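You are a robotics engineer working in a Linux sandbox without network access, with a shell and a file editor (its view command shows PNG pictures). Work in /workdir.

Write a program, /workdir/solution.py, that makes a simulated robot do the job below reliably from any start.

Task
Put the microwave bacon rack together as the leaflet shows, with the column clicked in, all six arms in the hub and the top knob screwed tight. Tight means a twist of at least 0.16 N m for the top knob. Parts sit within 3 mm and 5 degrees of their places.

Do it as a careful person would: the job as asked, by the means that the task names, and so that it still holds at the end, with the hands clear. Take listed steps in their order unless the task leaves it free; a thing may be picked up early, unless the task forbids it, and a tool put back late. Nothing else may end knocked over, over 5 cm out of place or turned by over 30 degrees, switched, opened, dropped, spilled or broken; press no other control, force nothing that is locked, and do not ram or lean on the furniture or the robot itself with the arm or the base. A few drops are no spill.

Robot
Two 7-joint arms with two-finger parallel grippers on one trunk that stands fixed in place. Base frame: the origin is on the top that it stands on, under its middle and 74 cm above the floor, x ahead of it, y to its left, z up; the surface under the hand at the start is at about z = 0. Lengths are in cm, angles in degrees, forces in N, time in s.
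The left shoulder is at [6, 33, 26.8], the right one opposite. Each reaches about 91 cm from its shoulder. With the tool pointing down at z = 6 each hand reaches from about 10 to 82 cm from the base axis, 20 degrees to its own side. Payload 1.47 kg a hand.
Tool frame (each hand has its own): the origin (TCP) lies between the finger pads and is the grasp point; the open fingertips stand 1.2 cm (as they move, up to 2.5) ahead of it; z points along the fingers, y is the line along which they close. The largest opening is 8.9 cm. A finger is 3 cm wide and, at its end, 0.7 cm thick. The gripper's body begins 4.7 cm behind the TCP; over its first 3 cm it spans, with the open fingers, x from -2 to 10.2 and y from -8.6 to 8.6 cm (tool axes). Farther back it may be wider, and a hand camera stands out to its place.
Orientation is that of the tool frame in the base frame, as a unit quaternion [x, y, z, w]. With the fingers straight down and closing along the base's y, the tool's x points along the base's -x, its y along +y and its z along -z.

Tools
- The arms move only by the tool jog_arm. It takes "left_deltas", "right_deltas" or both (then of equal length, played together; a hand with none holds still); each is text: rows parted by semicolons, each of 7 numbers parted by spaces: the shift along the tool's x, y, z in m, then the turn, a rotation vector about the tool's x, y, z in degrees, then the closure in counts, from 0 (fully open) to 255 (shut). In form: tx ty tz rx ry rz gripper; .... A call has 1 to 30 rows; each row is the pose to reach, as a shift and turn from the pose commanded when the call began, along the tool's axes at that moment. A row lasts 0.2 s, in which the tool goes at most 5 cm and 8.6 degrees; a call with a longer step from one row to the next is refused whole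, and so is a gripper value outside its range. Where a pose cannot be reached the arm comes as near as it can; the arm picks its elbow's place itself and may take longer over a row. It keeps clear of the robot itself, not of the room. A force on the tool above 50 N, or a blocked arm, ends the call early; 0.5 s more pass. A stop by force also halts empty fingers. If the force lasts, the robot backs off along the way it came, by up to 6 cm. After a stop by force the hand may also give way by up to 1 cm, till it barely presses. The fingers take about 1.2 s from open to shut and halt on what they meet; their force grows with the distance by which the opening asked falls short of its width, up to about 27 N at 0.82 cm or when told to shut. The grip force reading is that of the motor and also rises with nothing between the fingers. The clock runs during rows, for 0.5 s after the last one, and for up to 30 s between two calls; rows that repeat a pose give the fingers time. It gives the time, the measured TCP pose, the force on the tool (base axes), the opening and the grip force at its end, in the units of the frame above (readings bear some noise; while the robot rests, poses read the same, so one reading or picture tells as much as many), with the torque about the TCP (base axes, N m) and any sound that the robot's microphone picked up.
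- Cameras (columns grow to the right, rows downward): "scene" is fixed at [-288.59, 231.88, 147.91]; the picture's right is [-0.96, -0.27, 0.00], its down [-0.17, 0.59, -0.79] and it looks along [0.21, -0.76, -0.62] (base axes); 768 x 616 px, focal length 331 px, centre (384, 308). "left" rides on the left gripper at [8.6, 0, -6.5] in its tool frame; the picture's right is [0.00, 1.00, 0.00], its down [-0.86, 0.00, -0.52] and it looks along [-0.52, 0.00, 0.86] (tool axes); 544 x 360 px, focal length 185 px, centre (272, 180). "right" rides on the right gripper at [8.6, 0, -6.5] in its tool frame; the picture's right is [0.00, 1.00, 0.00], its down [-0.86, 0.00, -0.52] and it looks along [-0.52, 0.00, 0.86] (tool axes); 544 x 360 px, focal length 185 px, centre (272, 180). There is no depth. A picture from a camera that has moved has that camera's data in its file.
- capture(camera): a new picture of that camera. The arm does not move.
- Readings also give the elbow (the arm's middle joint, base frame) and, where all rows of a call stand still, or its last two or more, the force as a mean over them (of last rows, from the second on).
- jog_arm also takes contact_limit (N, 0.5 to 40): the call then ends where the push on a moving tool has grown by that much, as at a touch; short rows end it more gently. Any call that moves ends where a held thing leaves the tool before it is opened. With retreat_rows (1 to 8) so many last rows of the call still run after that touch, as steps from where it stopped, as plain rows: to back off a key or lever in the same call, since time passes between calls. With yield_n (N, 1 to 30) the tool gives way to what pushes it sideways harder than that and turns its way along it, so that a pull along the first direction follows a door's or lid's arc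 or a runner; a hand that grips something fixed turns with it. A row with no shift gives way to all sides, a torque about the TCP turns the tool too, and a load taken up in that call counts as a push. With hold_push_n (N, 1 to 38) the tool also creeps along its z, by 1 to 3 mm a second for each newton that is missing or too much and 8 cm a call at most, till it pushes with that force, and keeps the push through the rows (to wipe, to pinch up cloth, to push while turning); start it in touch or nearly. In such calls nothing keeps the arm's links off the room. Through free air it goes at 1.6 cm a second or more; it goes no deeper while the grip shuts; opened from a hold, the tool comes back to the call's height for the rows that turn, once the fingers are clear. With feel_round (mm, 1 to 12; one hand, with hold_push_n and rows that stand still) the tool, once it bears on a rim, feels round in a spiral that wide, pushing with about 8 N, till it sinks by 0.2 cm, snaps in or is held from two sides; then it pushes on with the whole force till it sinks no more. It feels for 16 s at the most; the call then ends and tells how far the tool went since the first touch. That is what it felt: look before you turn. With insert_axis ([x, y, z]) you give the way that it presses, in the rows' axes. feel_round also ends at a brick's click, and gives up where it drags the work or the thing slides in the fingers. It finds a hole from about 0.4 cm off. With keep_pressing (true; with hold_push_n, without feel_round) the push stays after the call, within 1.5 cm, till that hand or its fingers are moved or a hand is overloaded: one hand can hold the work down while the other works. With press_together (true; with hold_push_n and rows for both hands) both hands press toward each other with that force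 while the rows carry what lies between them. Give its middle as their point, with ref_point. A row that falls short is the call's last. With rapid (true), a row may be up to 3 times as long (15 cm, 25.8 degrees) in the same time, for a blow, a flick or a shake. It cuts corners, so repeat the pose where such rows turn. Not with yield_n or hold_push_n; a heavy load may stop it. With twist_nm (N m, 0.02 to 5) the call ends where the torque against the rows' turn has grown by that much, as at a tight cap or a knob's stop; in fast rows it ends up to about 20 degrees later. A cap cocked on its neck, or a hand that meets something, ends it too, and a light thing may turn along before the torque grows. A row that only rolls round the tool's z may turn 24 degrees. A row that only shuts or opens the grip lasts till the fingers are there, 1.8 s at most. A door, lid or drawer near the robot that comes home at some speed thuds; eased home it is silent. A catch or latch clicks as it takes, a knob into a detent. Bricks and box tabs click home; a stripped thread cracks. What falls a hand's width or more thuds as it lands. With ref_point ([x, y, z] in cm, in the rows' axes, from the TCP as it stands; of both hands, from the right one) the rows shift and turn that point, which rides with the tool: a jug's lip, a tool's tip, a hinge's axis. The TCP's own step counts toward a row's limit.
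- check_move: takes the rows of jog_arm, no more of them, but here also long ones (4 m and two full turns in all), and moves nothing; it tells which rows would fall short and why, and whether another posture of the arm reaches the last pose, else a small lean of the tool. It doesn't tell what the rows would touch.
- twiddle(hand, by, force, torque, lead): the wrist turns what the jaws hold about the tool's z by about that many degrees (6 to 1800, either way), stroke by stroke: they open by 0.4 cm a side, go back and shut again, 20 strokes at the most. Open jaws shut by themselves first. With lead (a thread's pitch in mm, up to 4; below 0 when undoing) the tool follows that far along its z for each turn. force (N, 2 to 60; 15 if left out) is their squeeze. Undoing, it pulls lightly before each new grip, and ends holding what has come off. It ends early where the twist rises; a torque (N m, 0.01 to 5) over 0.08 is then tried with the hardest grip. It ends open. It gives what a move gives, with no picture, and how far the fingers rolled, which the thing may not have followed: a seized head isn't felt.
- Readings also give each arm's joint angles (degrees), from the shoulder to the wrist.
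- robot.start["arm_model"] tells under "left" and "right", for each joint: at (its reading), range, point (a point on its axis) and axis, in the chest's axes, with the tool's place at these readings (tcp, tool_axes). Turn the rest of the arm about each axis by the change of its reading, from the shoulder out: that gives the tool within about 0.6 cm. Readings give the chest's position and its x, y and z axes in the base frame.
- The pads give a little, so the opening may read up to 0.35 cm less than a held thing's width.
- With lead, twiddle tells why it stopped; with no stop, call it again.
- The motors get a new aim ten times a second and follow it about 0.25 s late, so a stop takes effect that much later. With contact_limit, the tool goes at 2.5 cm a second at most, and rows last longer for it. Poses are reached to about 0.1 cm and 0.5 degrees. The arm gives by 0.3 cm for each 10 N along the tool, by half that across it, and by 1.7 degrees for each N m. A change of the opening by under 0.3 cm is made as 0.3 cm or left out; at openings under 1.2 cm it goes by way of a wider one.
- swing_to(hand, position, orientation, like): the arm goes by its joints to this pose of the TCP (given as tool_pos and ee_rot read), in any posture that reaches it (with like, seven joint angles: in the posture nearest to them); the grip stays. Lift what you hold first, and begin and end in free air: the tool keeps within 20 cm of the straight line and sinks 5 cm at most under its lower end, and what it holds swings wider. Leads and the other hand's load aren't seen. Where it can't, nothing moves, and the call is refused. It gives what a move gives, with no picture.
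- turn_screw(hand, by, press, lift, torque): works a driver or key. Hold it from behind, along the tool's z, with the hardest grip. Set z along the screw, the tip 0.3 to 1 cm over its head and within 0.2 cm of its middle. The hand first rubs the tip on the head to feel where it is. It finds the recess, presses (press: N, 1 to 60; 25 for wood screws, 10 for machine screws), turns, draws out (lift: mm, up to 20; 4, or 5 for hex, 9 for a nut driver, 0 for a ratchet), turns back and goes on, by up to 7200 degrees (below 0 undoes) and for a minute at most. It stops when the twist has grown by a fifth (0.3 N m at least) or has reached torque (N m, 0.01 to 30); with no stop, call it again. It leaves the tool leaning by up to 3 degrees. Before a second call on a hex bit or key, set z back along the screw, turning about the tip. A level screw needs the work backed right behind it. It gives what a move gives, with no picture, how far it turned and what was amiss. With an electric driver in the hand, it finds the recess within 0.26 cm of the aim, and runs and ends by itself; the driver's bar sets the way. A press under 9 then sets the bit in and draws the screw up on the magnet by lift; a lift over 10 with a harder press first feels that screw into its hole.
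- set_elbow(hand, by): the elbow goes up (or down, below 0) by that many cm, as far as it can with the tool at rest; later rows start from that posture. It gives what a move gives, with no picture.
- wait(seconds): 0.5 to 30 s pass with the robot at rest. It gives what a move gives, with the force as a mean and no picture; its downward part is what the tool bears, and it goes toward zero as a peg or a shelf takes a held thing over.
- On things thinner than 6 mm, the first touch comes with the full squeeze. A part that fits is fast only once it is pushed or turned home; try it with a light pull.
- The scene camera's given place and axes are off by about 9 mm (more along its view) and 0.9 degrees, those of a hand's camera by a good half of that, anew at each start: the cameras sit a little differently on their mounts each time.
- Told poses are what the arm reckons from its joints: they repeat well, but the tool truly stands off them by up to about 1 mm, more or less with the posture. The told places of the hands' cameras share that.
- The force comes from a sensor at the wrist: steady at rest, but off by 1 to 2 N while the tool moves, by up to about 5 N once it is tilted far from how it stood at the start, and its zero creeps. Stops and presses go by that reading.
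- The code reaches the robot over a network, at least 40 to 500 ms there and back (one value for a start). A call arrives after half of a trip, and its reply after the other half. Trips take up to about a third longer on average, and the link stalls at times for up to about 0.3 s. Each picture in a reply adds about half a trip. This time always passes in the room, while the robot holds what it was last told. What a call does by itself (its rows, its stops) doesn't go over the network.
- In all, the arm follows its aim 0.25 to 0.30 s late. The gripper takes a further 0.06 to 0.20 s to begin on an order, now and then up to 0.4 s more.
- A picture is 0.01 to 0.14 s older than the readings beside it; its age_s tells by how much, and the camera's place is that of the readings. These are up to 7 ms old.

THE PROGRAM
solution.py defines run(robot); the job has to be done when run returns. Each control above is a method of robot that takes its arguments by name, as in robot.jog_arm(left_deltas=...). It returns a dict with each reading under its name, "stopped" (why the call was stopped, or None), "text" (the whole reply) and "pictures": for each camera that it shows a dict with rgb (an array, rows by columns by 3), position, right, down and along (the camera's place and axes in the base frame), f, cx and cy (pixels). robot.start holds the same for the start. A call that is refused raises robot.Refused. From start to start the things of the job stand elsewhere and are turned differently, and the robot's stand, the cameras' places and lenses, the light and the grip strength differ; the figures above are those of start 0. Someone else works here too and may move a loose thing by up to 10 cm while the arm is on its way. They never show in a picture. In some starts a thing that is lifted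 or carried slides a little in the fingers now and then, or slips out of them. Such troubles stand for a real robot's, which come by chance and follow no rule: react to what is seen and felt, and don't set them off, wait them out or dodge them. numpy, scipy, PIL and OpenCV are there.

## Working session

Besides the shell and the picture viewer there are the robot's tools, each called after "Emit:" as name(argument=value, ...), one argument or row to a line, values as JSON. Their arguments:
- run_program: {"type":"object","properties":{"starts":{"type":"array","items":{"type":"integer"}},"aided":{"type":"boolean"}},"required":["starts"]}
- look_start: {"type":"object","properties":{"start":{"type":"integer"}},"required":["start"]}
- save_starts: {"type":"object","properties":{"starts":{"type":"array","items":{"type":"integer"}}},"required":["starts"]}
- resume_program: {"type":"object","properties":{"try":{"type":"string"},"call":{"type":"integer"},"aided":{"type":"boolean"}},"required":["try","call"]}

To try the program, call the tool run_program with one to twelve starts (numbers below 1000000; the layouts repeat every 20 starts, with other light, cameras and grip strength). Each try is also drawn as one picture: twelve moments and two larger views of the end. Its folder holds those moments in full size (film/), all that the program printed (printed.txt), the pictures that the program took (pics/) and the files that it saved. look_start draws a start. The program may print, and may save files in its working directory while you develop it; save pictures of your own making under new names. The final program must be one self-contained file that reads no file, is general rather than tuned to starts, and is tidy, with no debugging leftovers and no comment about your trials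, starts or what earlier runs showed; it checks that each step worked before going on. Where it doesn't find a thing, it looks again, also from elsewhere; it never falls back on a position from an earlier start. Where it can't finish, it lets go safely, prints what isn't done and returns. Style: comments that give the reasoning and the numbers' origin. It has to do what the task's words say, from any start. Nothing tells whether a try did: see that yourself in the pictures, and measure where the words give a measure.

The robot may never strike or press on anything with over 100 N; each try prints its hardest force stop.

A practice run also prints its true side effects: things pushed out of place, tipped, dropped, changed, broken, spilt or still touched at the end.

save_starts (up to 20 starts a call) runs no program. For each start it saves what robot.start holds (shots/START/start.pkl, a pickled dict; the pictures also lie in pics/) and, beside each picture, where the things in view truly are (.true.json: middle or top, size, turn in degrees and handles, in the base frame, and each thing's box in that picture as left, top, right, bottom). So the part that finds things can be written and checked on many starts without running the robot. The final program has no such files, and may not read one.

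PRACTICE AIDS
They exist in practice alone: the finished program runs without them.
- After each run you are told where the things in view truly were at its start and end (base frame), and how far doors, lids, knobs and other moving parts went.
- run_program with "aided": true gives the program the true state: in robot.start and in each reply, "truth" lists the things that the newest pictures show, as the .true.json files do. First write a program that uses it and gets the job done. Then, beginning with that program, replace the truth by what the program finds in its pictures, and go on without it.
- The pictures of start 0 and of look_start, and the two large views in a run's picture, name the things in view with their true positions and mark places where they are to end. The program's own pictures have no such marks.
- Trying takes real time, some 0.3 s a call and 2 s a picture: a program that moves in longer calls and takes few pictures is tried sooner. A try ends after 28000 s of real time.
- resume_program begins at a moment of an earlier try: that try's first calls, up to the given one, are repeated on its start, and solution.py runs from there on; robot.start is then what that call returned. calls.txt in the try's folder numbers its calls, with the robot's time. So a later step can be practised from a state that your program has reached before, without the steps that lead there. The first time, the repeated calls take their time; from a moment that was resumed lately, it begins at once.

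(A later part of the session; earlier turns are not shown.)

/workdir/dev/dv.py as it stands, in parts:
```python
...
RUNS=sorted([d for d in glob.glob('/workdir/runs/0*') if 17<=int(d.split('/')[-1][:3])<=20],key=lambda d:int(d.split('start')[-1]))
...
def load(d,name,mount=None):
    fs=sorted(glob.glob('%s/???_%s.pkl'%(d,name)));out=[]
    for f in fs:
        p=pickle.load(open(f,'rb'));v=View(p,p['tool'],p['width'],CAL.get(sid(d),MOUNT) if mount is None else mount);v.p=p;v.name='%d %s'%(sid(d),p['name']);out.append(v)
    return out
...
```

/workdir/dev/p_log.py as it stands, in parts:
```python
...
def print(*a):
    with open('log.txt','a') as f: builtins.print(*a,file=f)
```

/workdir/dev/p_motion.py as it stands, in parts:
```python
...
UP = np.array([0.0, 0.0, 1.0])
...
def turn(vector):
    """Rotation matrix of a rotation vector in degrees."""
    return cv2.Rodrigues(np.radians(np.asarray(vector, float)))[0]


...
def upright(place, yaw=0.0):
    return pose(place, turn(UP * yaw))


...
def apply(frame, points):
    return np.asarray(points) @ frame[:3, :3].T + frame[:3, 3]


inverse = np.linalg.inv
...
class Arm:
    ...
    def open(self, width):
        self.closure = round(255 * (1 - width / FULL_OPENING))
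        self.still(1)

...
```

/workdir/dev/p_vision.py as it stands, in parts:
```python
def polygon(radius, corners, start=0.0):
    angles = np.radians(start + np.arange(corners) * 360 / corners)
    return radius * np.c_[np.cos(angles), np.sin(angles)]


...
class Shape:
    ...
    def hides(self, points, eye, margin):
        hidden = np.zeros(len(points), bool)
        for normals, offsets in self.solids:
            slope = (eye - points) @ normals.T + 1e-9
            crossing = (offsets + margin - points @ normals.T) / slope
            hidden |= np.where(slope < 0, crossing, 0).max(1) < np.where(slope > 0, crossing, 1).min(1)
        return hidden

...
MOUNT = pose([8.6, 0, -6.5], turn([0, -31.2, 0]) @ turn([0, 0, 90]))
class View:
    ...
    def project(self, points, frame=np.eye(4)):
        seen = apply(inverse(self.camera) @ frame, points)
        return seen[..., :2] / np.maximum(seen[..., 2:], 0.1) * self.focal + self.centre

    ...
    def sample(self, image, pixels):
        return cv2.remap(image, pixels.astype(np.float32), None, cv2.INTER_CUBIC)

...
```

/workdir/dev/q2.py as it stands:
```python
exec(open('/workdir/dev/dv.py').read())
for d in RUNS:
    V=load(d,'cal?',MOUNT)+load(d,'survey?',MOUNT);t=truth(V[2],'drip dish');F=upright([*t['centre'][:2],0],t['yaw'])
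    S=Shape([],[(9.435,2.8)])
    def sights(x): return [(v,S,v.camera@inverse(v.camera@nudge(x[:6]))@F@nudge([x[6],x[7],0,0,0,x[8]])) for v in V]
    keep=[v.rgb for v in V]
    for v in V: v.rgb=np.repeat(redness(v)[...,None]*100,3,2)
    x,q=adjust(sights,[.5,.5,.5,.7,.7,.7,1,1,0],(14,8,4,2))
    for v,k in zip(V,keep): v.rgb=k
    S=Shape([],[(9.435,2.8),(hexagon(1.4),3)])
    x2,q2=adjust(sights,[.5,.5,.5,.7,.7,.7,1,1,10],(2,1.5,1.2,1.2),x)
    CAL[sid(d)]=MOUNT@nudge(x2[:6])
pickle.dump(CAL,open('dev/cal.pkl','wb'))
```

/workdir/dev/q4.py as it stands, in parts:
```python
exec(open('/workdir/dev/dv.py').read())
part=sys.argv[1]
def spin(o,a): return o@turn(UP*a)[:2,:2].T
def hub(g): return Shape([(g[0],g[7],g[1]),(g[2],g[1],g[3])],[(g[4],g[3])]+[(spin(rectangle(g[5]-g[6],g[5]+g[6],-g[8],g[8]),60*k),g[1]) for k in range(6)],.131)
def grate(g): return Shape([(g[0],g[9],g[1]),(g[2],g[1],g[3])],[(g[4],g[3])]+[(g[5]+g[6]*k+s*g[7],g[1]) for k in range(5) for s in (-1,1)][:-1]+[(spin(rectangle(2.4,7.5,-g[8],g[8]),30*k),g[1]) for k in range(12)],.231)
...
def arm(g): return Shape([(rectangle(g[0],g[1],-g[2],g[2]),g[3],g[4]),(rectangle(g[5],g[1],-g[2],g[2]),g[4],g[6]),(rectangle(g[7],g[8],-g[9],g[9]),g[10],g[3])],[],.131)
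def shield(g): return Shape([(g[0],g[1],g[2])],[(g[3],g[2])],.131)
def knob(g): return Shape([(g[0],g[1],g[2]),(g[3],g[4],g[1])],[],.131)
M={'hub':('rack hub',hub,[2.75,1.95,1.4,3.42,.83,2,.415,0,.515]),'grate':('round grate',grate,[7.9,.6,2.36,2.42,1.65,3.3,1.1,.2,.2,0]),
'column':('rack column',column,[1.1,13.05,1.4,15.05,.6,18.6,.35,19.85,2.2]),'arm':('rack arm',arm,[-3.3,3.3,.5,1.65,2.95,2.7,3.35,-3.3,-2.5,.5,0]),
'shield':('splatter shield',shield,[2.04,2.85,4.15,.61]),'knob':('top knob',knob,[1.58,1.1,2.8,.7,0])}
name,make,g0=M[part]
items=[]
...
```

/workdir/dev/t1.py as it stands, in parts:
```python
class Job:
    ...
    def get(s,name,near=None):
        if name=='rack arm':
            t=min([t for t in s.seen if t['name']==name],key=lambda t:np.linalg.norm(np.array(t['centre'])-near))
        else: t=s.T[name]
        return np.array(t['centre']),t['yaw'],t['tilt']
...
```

View /workdir/dev/o_hub.png

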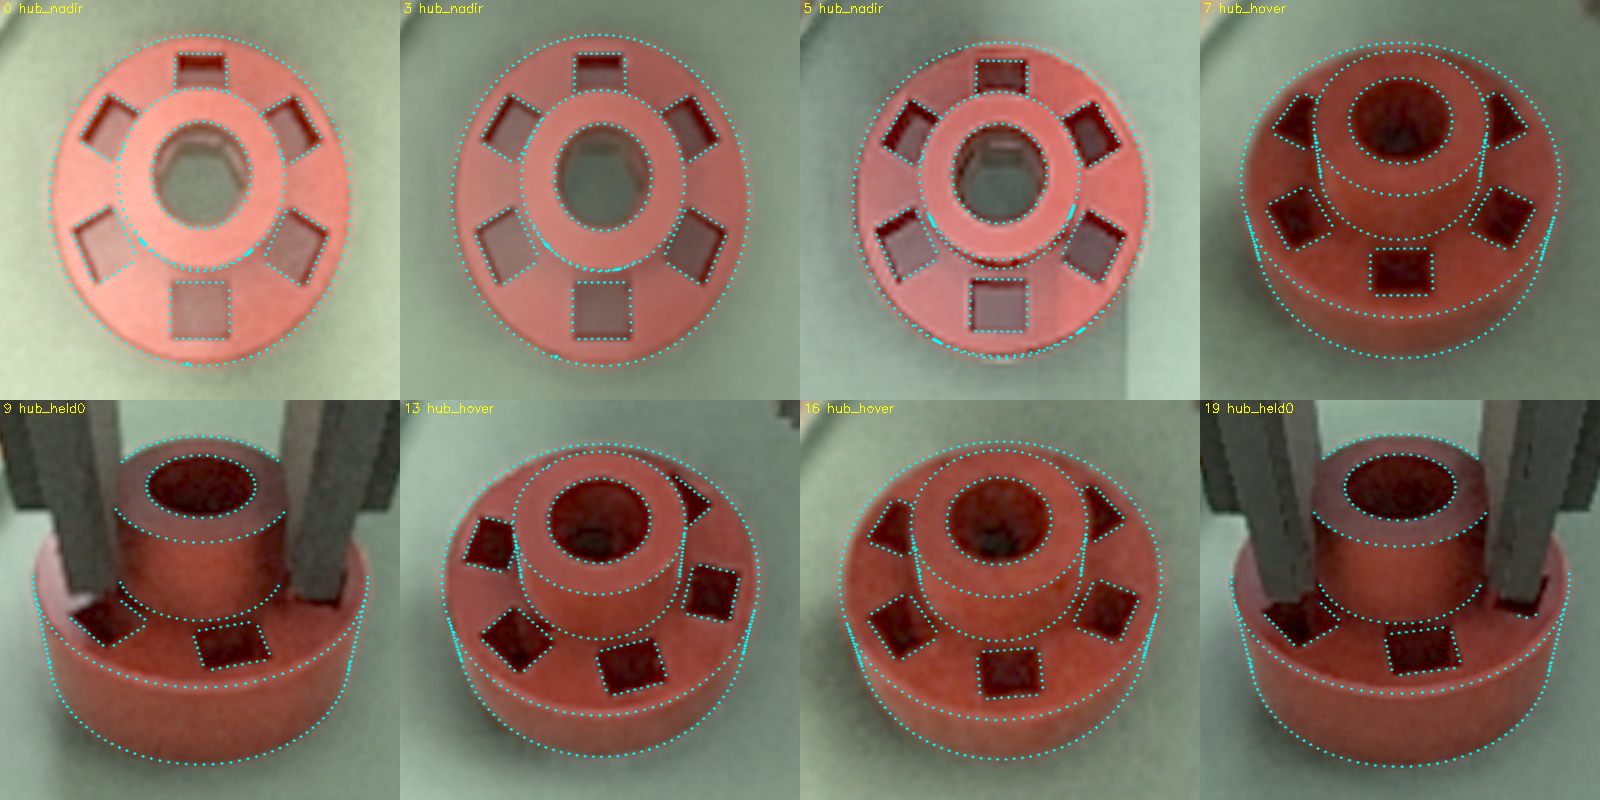

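View /workdir/dev/o_column.png

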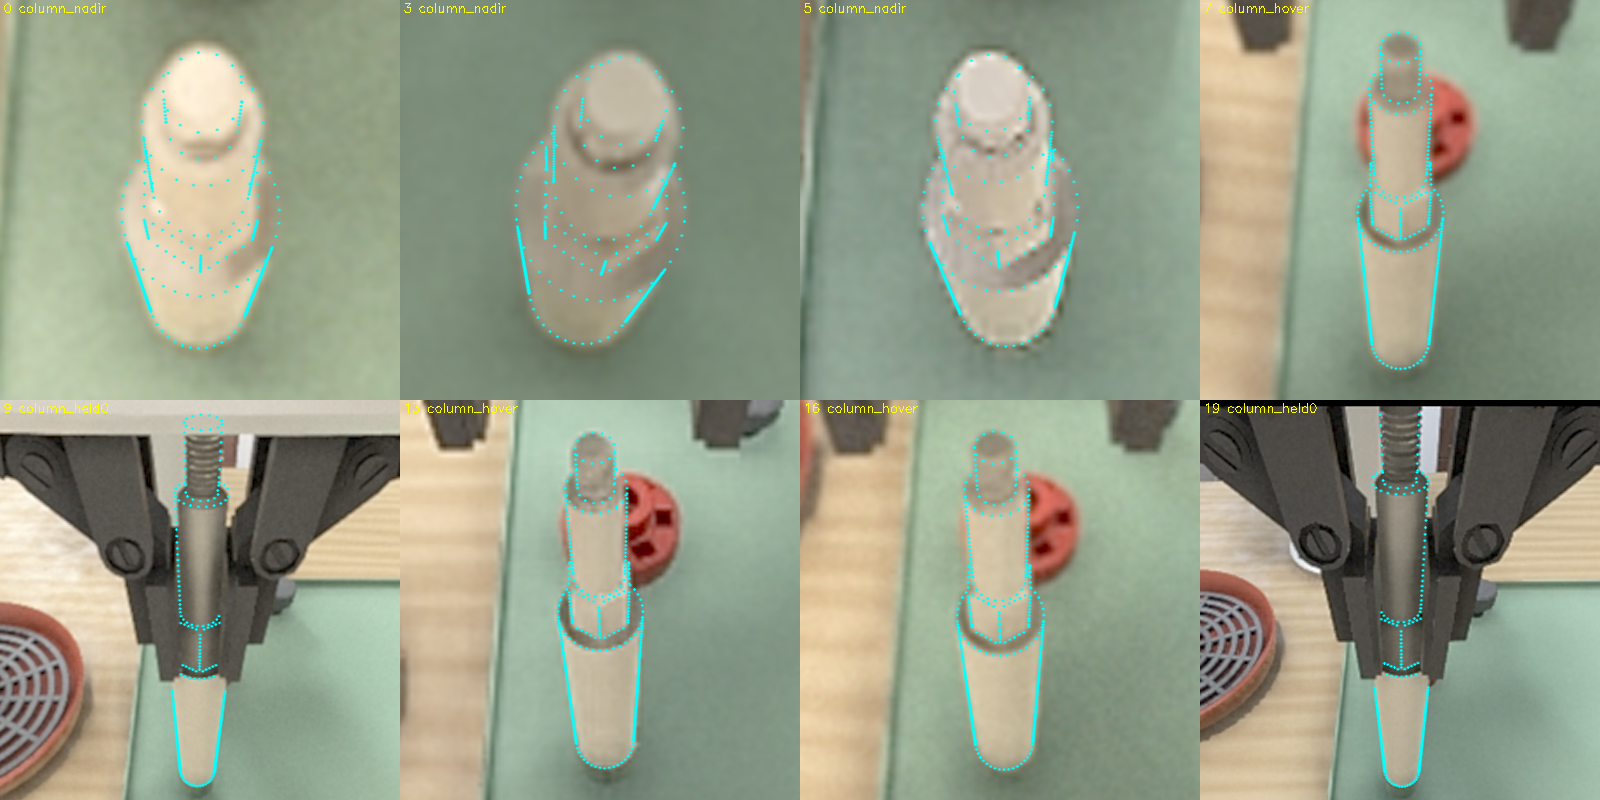

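View /workdir/dev/o_arm.png

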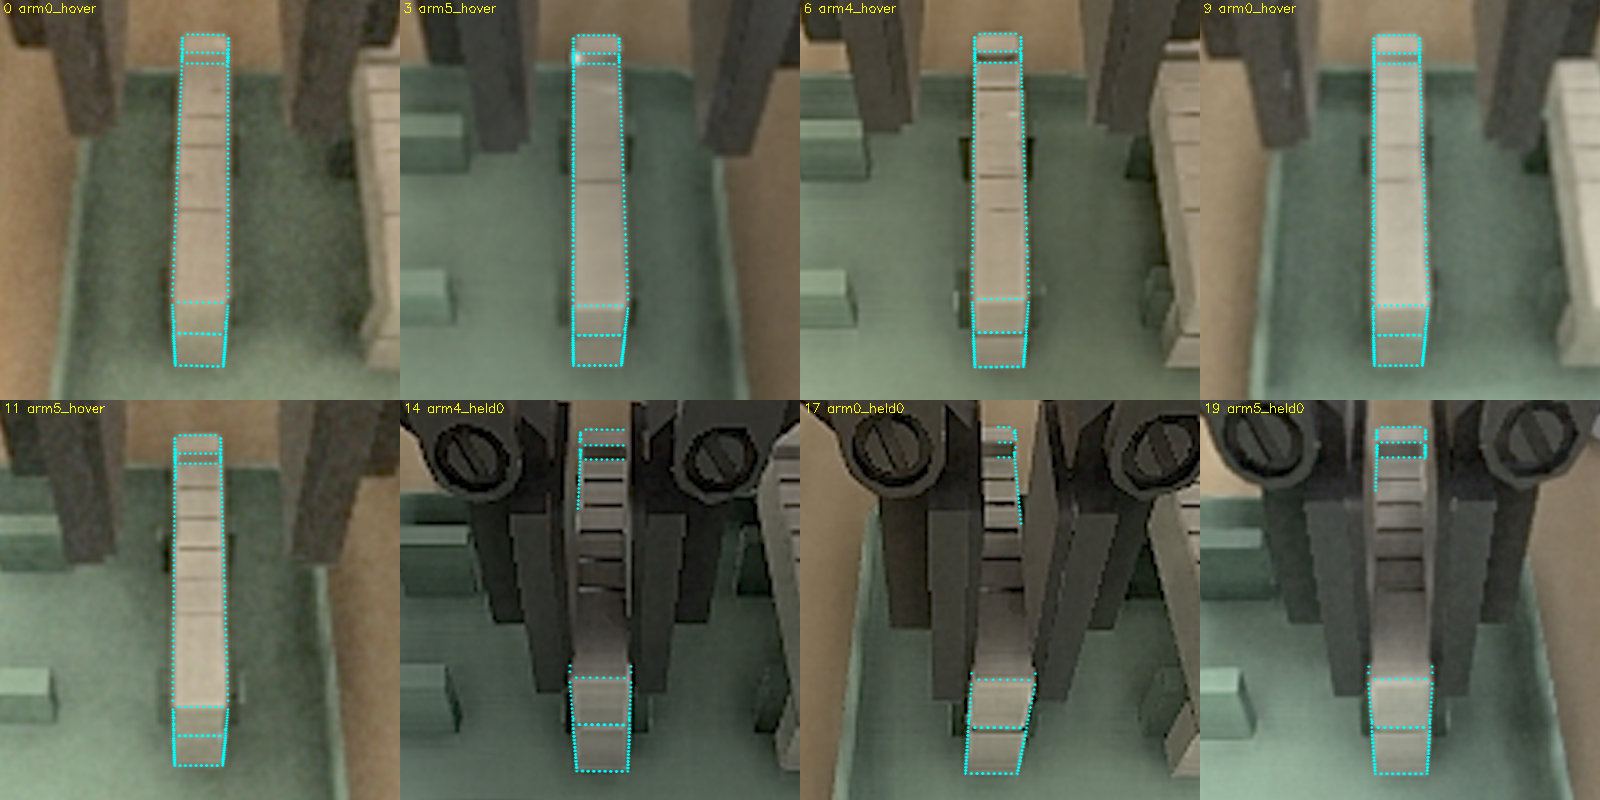

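```bash
cd /workdir; sed -i 's/(9.435,2.8)/(9.435,2.87)/g; s/hexagon(1.4),3)/hexagon(1.4),3.07)/' dev/q2.py; sed -i "s/(g\[3\],g\[2\])\],.131)/(g[3],g[2])],.137)/; s/\[2.04,2.85,4.15,.61\]/[2.03,3.0,4.15,.62]/" dev/q4.py; export OMP_NUM_THREADS=1 OPENBLAS_NUM_THREADS=1; python dev/q2.py; for p in hub grate column arm shield knob; do echo $p; python dev/q4.py $p 2>/dev/null| tail -4; done; python -c "
import cv2,numpy as np
cv2.imwrite('dev/o.png',np.vstack([cv2.imread('dev/o_%s.png'%p)[400:] for p in ('grate','shield','knob')]))"
```

```text
hub
3 [2.766, 1.952, 1.404, 3.473, 0.827, 1.983, 0.42, 0.027, 0.508] 0.543
2 [2.773, 1.947, 1.402, 3.471, 0.83, 1.982, 0.42, 0.031, 0.509] 0.284
1.5 [2.778, 1.95, 1.399, 3.474, 0.83, 1.983, 0.418, 0.05, 0.509] 0.232
grate
1.2 [7.914, 0.651, 2.37, 2.376, 1.655, 3.301, 1.103, 0.216, 0.194, 0.656] 0.181
nadir 8 [-0.04 -0.   -0.   -0.  ] [0.04 0.04 0.03 0.21]
hover 19 [-0.07  0.02  0.01  0.03] [0.04 0.05 0.02 0.21]
held0 19 [-0.05 -0.   -0.01 -0.05] [0.05 0.05 0.02 0.23]
column
1.2 [1.107, 13.267, 1.426, 15.032, 0.611, 18.604, 0.38, 19.822, 2.397] 0.208
nadir 8 [-0.03 -0.01 -0.   -0.1 ] [0.03 0.06 0.01 0.09]
hover 19 [-0.01  0.01  0.   -0.21] [0.03 0.05 0.01 0.16]
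held0 19 [ 0.03  0.02 -0.    0.02] [0.03 0.04 0.02 0.22]
arm
1.2 [-3.275, 3.255, 0.506, 1.668, 3.001, 2.704, 3.321, -3.3, -3.298, 0.509, 0.222] 0.171
nadir 0 nan nan
hover 57 [0.02 0.   0.   0.  ] [0.06 0.06 0.01 0.34]
held0 56 [-0.01  0.   -0.   -0.09] [0.05 0.05 0.02 0.4 ]
shield
1.2 [2.028, 3.095, 4.206, 0.62] 0.111
nadir 8 [-0.01 -0.   -0.    0.  ] [0.04 0.06 0.01 0.  ]
hover 19 [ 0.02  0.01 -0.    0.  ] [0.05 0.05 0.01 0.  ]
held0 19 [0.02 0.03 0.   0.  ] [0.05 0.07 0.01 0.  ]
knob
1.2 [1.552, 1.229, 2.769, 0.78, 0.076] 0.307
nadir 8 [-0.01 -0.01 -0.    0.  ] [0.03 0.03 0.01 0.  ]
hover 19 [ 0.04  0.   -0.01  0.  ] [0.05 0.03 0.02 0.  ]
held0 19 [ 0.07 -0.01 -0.01  0.  ] [0.05 0.03 0.02 0.  ]
```

View /workdir/dev/o.png

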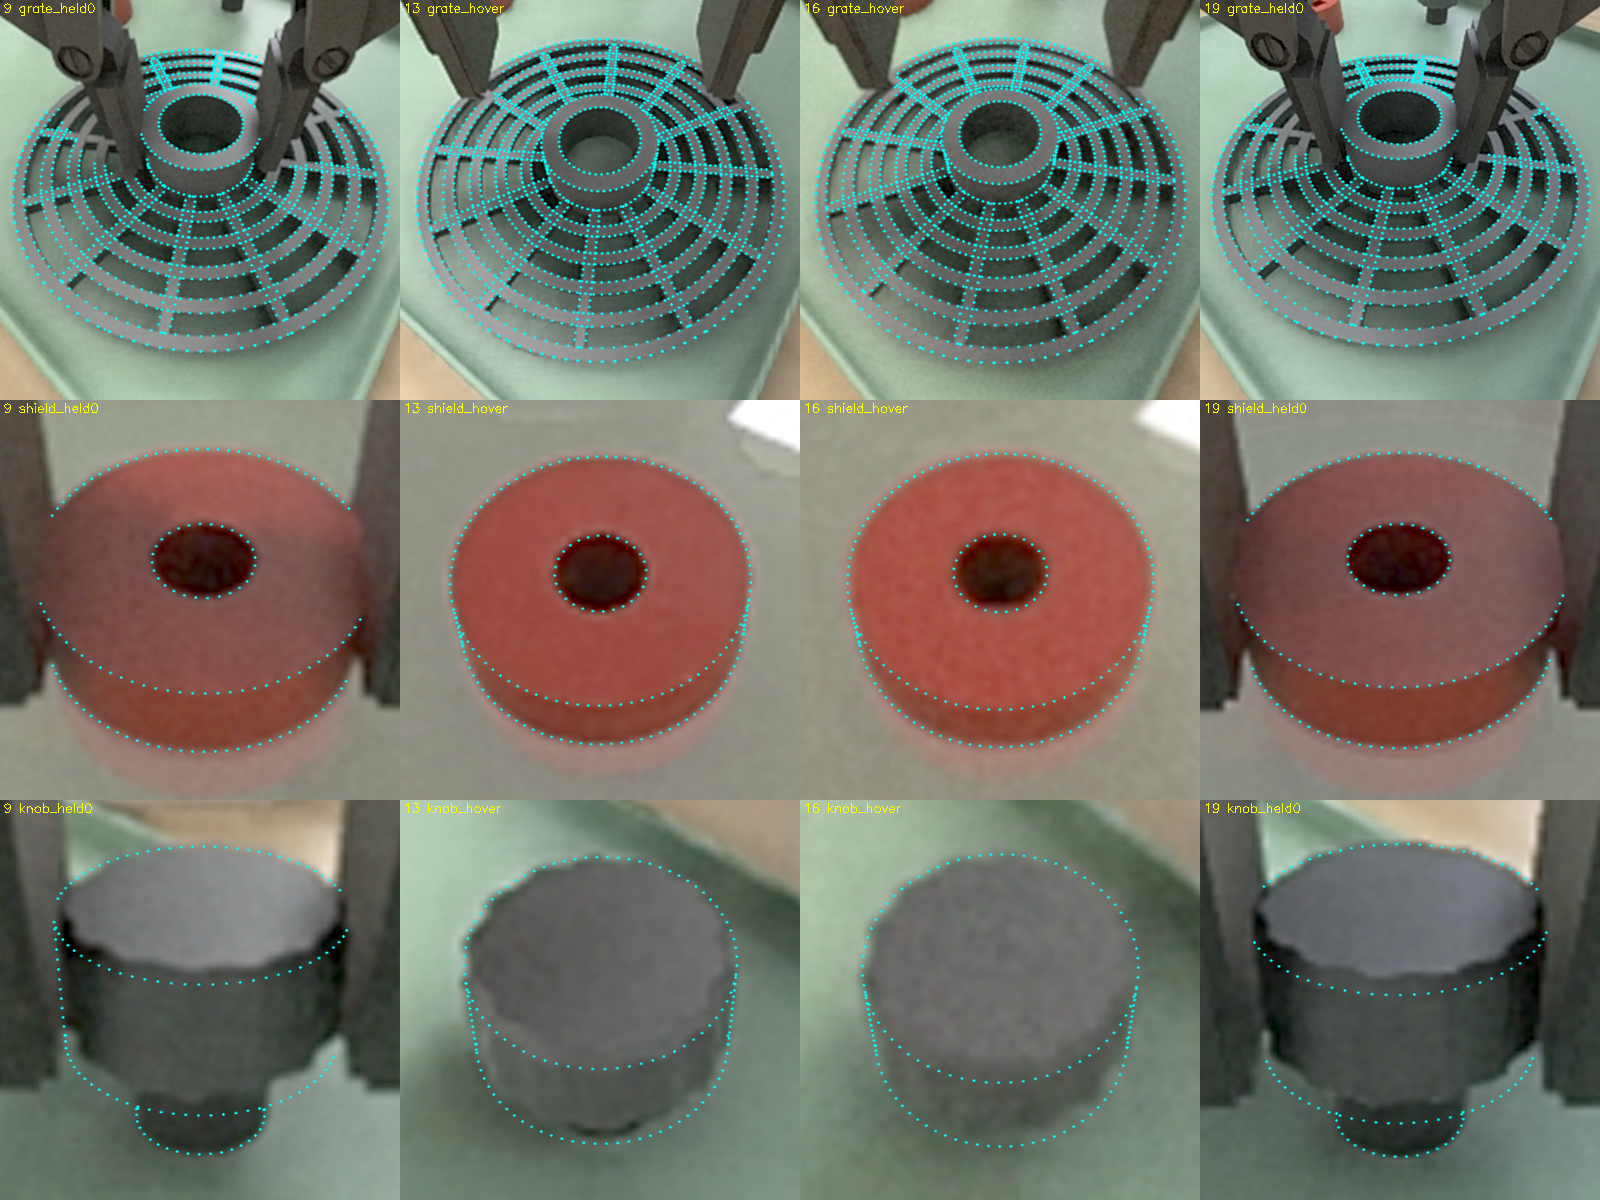

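```bash
cd /workdir; sed -i "s/\[1.58,1.1,2.8,.7,0\]/[1.5,1.4,2.85,.78,0.05]/; s/\[2.75,1.95,1.4,3.42,.83,2,.415,0,.515\]/[2.79,1.93,1.4,3.47,.83,1.98,.42,0.03,.51]/; s/for k in range(6)\],.131/for k in range(6)],.139/" dev/q4.py; export OMP_NUM_THREADS=1 OPENBLAS_NUM_THREADS=1; for p in hub knob; do echo $p; python dev/q4.py $p 2>/dev/null| tail -4; done
cat > dev/q5.py <<'E'
exec(open('/workdir/dev/dv.py').read())
import matplotlib; matplotlib.use('Agg'); import matplotlib.pyplot as plt
def ringp(r,z,n=12): return np.c_[polygon(r,n),np.full(n,z)]
PT={'drip dish':ringp(8.9,2.2),'rack hub':np.r_[ringp(1.1,3.9,6),ringp(2.2,2.4,6)@turn(UP*30)],'splatter shield':ringp(1.3,4.6),'round grate':ringp(7.7,1.1),'top knob':ringp(.7,3.2,6),
'rack column':np.array([[0,0,z] for z in range(4,19,2)]),'rack arm':np.array([[x,0,3.4] for x in (-2.5,-1.5,0,1.5,2.5)])}
EX={'wood':('drip dish',ringp(11,0)),'tray':('top knob',ringp(3.5,.4)),'tray2':('rack arm',np.array([[x,y,3.4] for x in (-2.5,-1.5,0) for y in(-2,2)])),'dome':('splatter shield',ringp(5,3))}
D={}
for d in RUNS:
    for v in load(d,'survey?')+load(d,'grate_over')+load(d,'arm0_over'):
        for t in v.p['truth']:
            F=upright([*t['centre'][:2],0],t['yaw'])
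            if t['name']=='round grate' and t['centre'][2]>1.9: continue
            if v.name.endswith('arm0_over') and t['name'] not in('rack arm','splatter shield'): continue
            for n,P in [(t['name'],PT.get(t['name']))]+[(k,e[1]) for k,e in EX.items() if e[0]==t['name']]:
                if P is None: continue
                u=v.project(P,F);ok=(abs(u-v.centre)<v.centre-3).all(1)&~v.blockers[0][0].hides(apply(inverse(v.tool)@F,P),MOUNT[:3,3],.3)
                if ok.any(): D.setdefault(n,[]).append(v.sample(v.rgb,u[ok][None])[0])
fig,ax=plt.subplots(1,2,figsize=(17,9))
for n,l in D.items():
    c=np.log(np.maximum(np.vstack(l),0)+5);m='x' if n in EX else '.'
    ax[0].plot(c[:,0]-c[:,1],c[:,1]-c[:,2],m,ms=3,label=n);ax[1].plot(c[:,0]-c[:,1],np.exp(c[:,1]),m,ms=3)
ax[0].legend();ax[0].grid();ax[1].grid();ax[0].set_xlim(-.5,1.3);ax[1].set_xlim(-.5,1.3);plt.tight_layout();plt.savefig('dev/o2.png',dpi=85)
E
python dev/q5.py
```

```text
hub
1.2 [2.789, 1.946, 1.396, 3.493, 0.828, 1.977, 0.418, 0.123, 0.508] 0.209
nadir 8 [-0.05 -0.02 -0.01  0.02] [0.01 0.05 0.01 0.17]
hover 19 [-0.01  0.01  0.    0.04] [0.03 0.04 0.01 0.17]
held0 19 [-0.01  0.01  0.    0.2 ] [0.04 0.02 0.02 0.19]
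knob
1.2 [1.516, 1.397, 2.791, 0.78, -0.001] 0.418
nadir 8 [-0.03  0.    0.    0.  ] [0.03 0.05 0.01 0.  ]
hover 19 [ 0.03  0.01 -0.01  0.  ] [0.06 0.03 0.01 0.  ]
held0 19 [ 0.01 -0.    0.    0.  ] [0.05 0.03 0.02 0.  ]Traceback (most recent call last):
  File "/workdir/dev/q5.py", line 2, in <module>
    import matplotlib; matplotlib.use('Agg'); import matplotlib.pyplot as plt
    ^^^^^^^^^^^^^^^^^
ModuleNotFoundError: No module named 'matplotlib'
```

View /workdir/dev/o2.png

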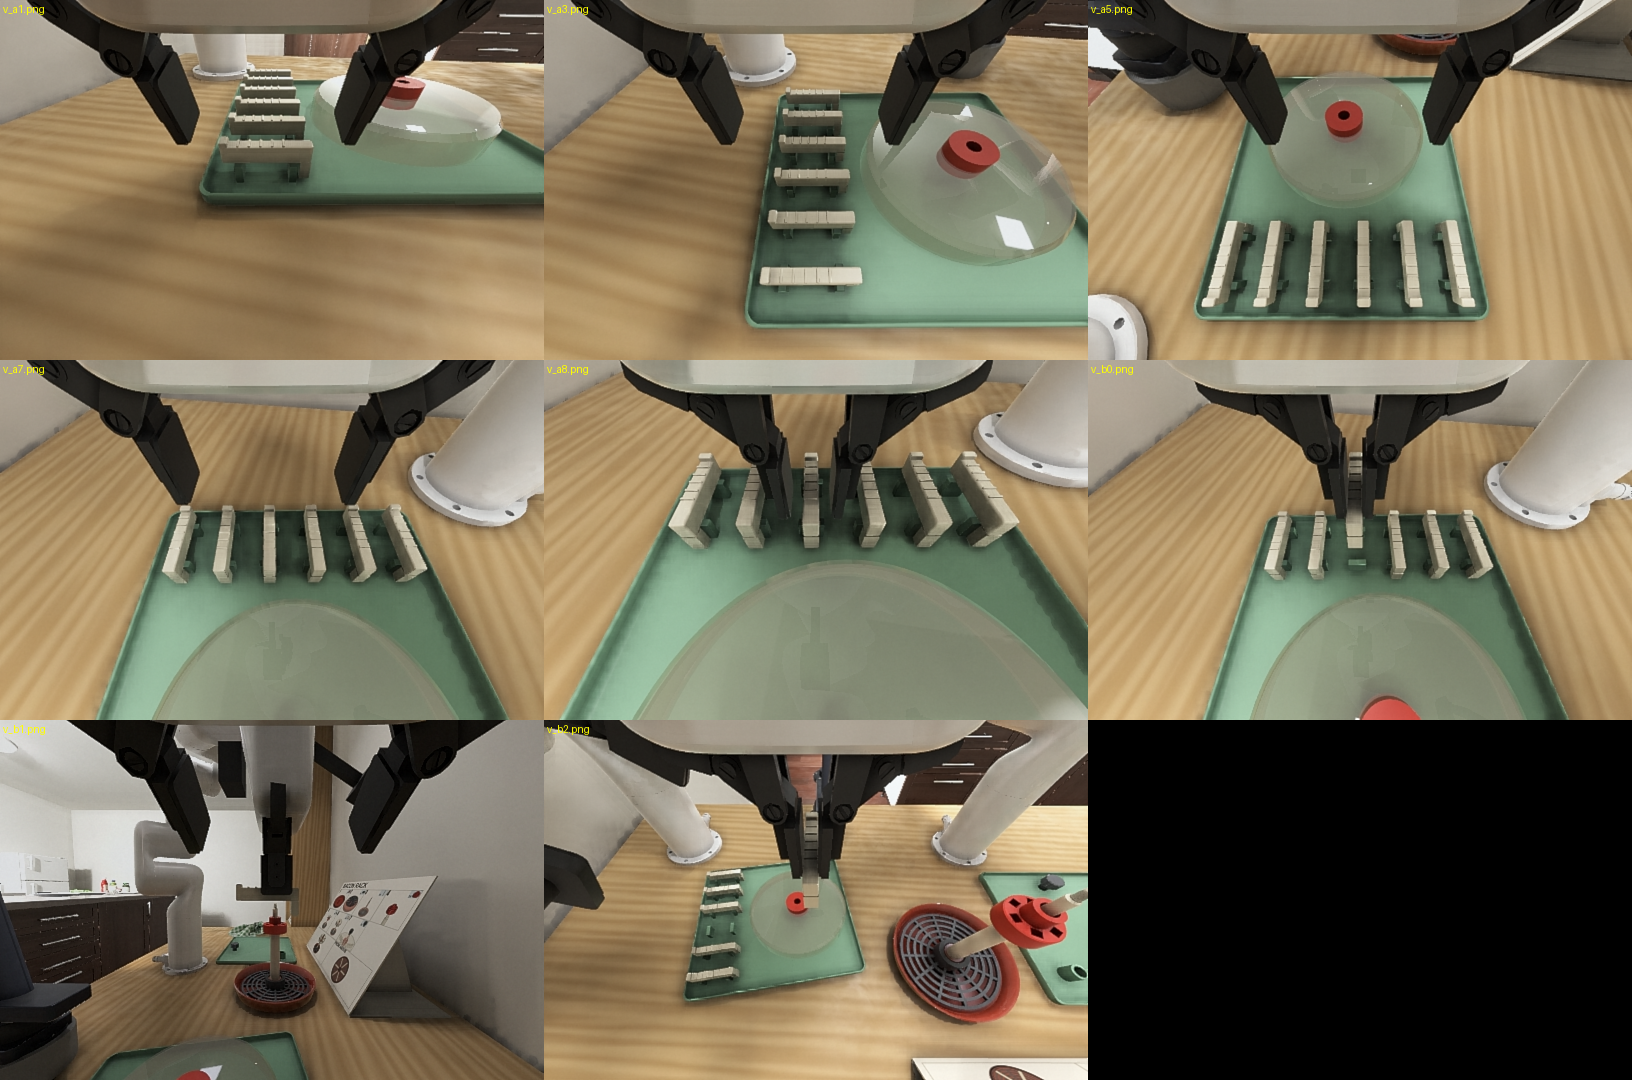

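```bash
cd /workdir; python - <<'E'
s=open('dev/q5.py').read()
s=s.replace("import matplotlib; matplotlib.use('Agg'); import matplotlib.pyplot as plt\n","")
s=s[:s.index('fig,ax')]+'''
im=np.full((700,1400,3),255,'u1');cols=[(255,0,0),(255,0,255),(255,128,0),(0,0,0),(0,0,255),(0,200,200),(150,0,150),(160,120,0),(0,200,0),(0,100,0),(150,150,150)]
for x in np.arange(-.4,1.3,.2):
    for o in (0,700): cv2.line(im,(int((x+.5)*380)+o,0),(int((x+.5)*380)+o,700),(220,220,220));cv2.putText(im,'%.1f'%x,(int((x+.5)*380)+o,695),0,.4,0)
for y in np.arange(-.2,1,.2): cv2.line(im,(0,int(700-(y+.3)*550)),(700,int(700-(y+.3)*550)),(220,220,220));cv2.putText(im,'%.1f'%y,(0,int(700-(y+.3)*550)),0,.4,0)
for k,(n,l) in enumerate(D.items()):
    c=np.log(np.maximum(np.vstack(l),0)+5);cv2.putText(im,n,(520,15+15*k),0,.5,cols[k])
    print(n,np.percentile(c[:,0]-c[:,1],[5,50,95]),np.percentile(c[:,1]-c[:,2],[5,50,95]),np.percentile(np.exp(c[:,1]),[5,50,95]))
    for r,g,b in c[::max(1,len(c)//500)]:
        cv2.circle(im,(int((r-g+.5)*380),int(700-(g-b+.3)*550)),1,cols[k],-1);cv2.circle(im,(700+int((r-g+.5)*380),int(700-np.exp(g)*2.6)),1,cols[k],-1)
cv2.imwrite('dev/o2.png',im[:,:,::-1])
'''
open('dev/q5.py','w').write(s)
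E
python dev/q5.py
```

```text
Traceback (most recent call last):
  File "/workdir/dev/q5.py", line 10, in <module>
    F=upright([*t['centre'][:2],0],t['yaw'])
                                   ~^^^^^^^
KeyError: 'yaw'
```

View /workdir/dev/o2.png

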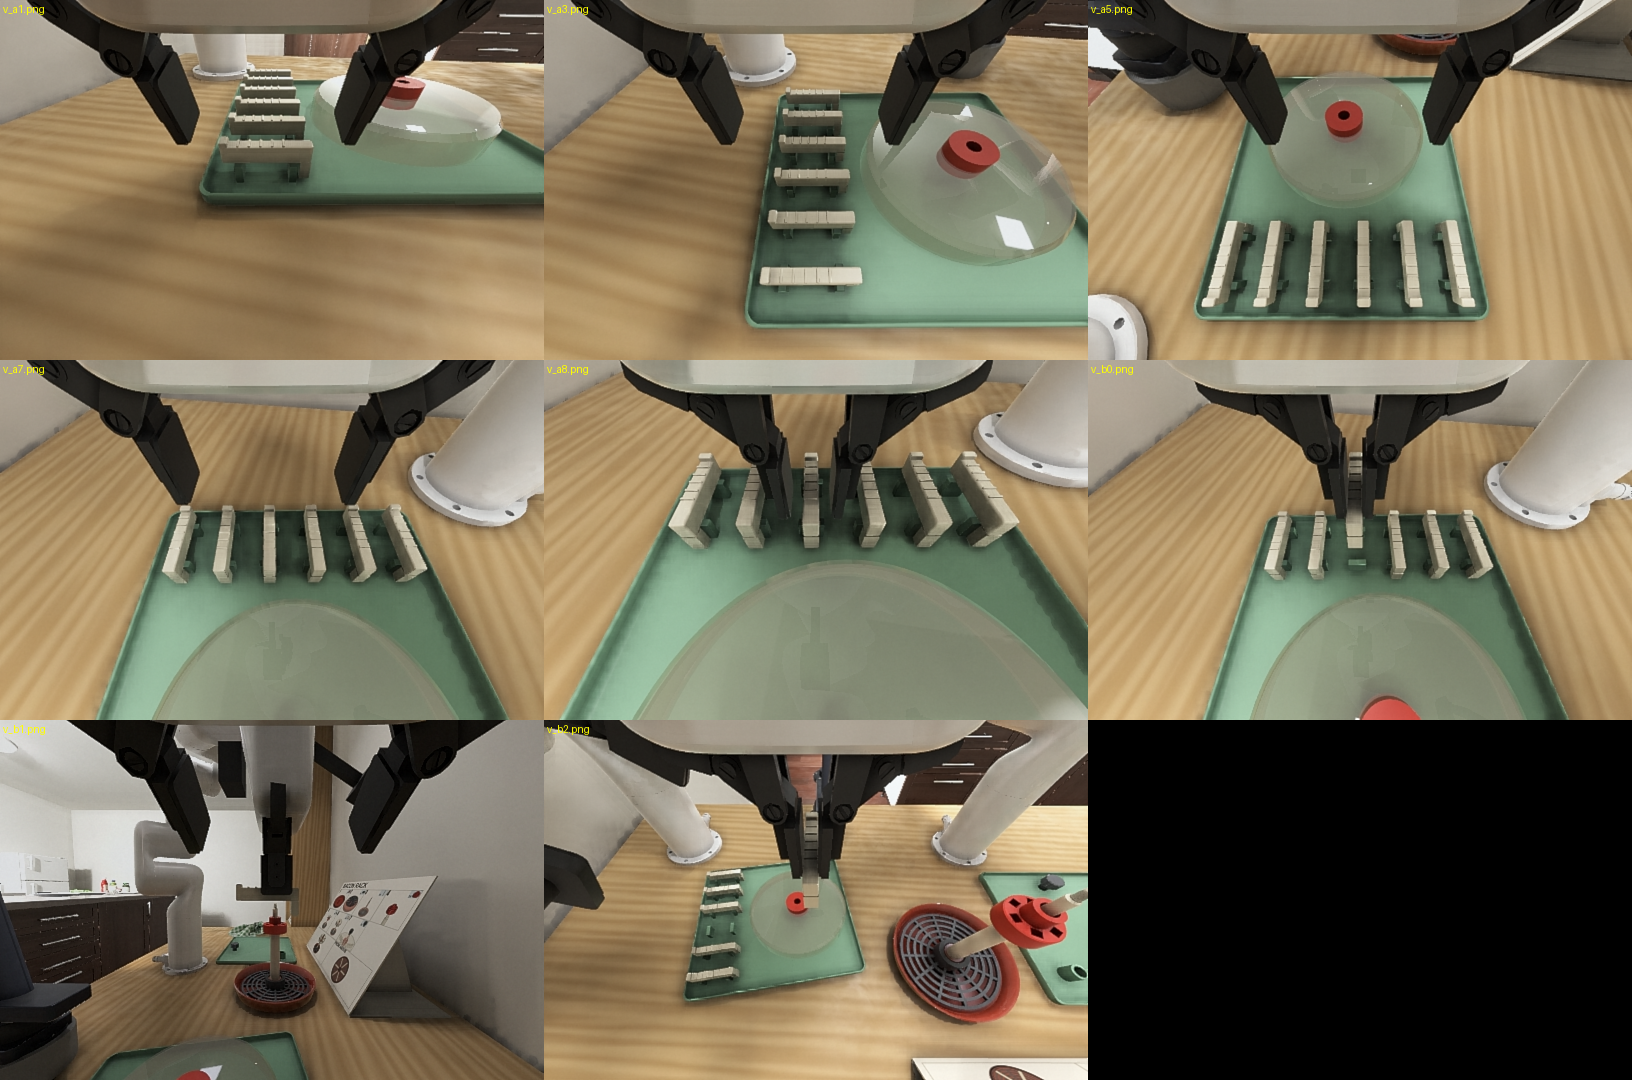

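```bash
cd /workdir; sed -i "s/,0\],t\['yaw'\])/,0],t.get('yaw',0))/" dev/q5.py; python dev/q5.py
```

```text
drip dish [0.62 0.9  1.06] [0.18 0.33 0.5 ] [35.86 57.06 85.75]
wood [0.16 0.24 0.92] [0.22 0.34 0.42] [ 51.88 107.99 175.98]
round grate [-0.12 -0.05  0.04] [-0.    0.08  0.17] [ 63.63  97.05 136.87]
rack hub [0.75 0.9  1.07] [0.08 0.16 0.26] [40.51 75.06 98.21]
rack arm [0.03 0.08 0.12] [0.11 0.17 0.23] [109.86 162.49 223.32]
tray2 [-0.26 -0.19  0.19] [0.17 0.24 0.39] [ 36.81  73.23 127.02]
splatter shield [0.82 1.08 1.21] [0.11 0.24 0.33] [41.86 61.17 98.13]
dome [-0.08 -0.03  0.03] [0.14 0.21 0.27] [ 89.5  119.41 149.28]
rack column [0.03 0.1  0.15] [0.16 0.24 0.32] [107.55 144.75 184.1 ]
top knob [-0.05 -0.    0.05] [-0.04  0.02  0.09] [ 65.08 102.93 133.17]
tray [-0.25 -0.19 -0.05] [0.07 0.21 0.28] [ 79.28 147.09 194.95]
```

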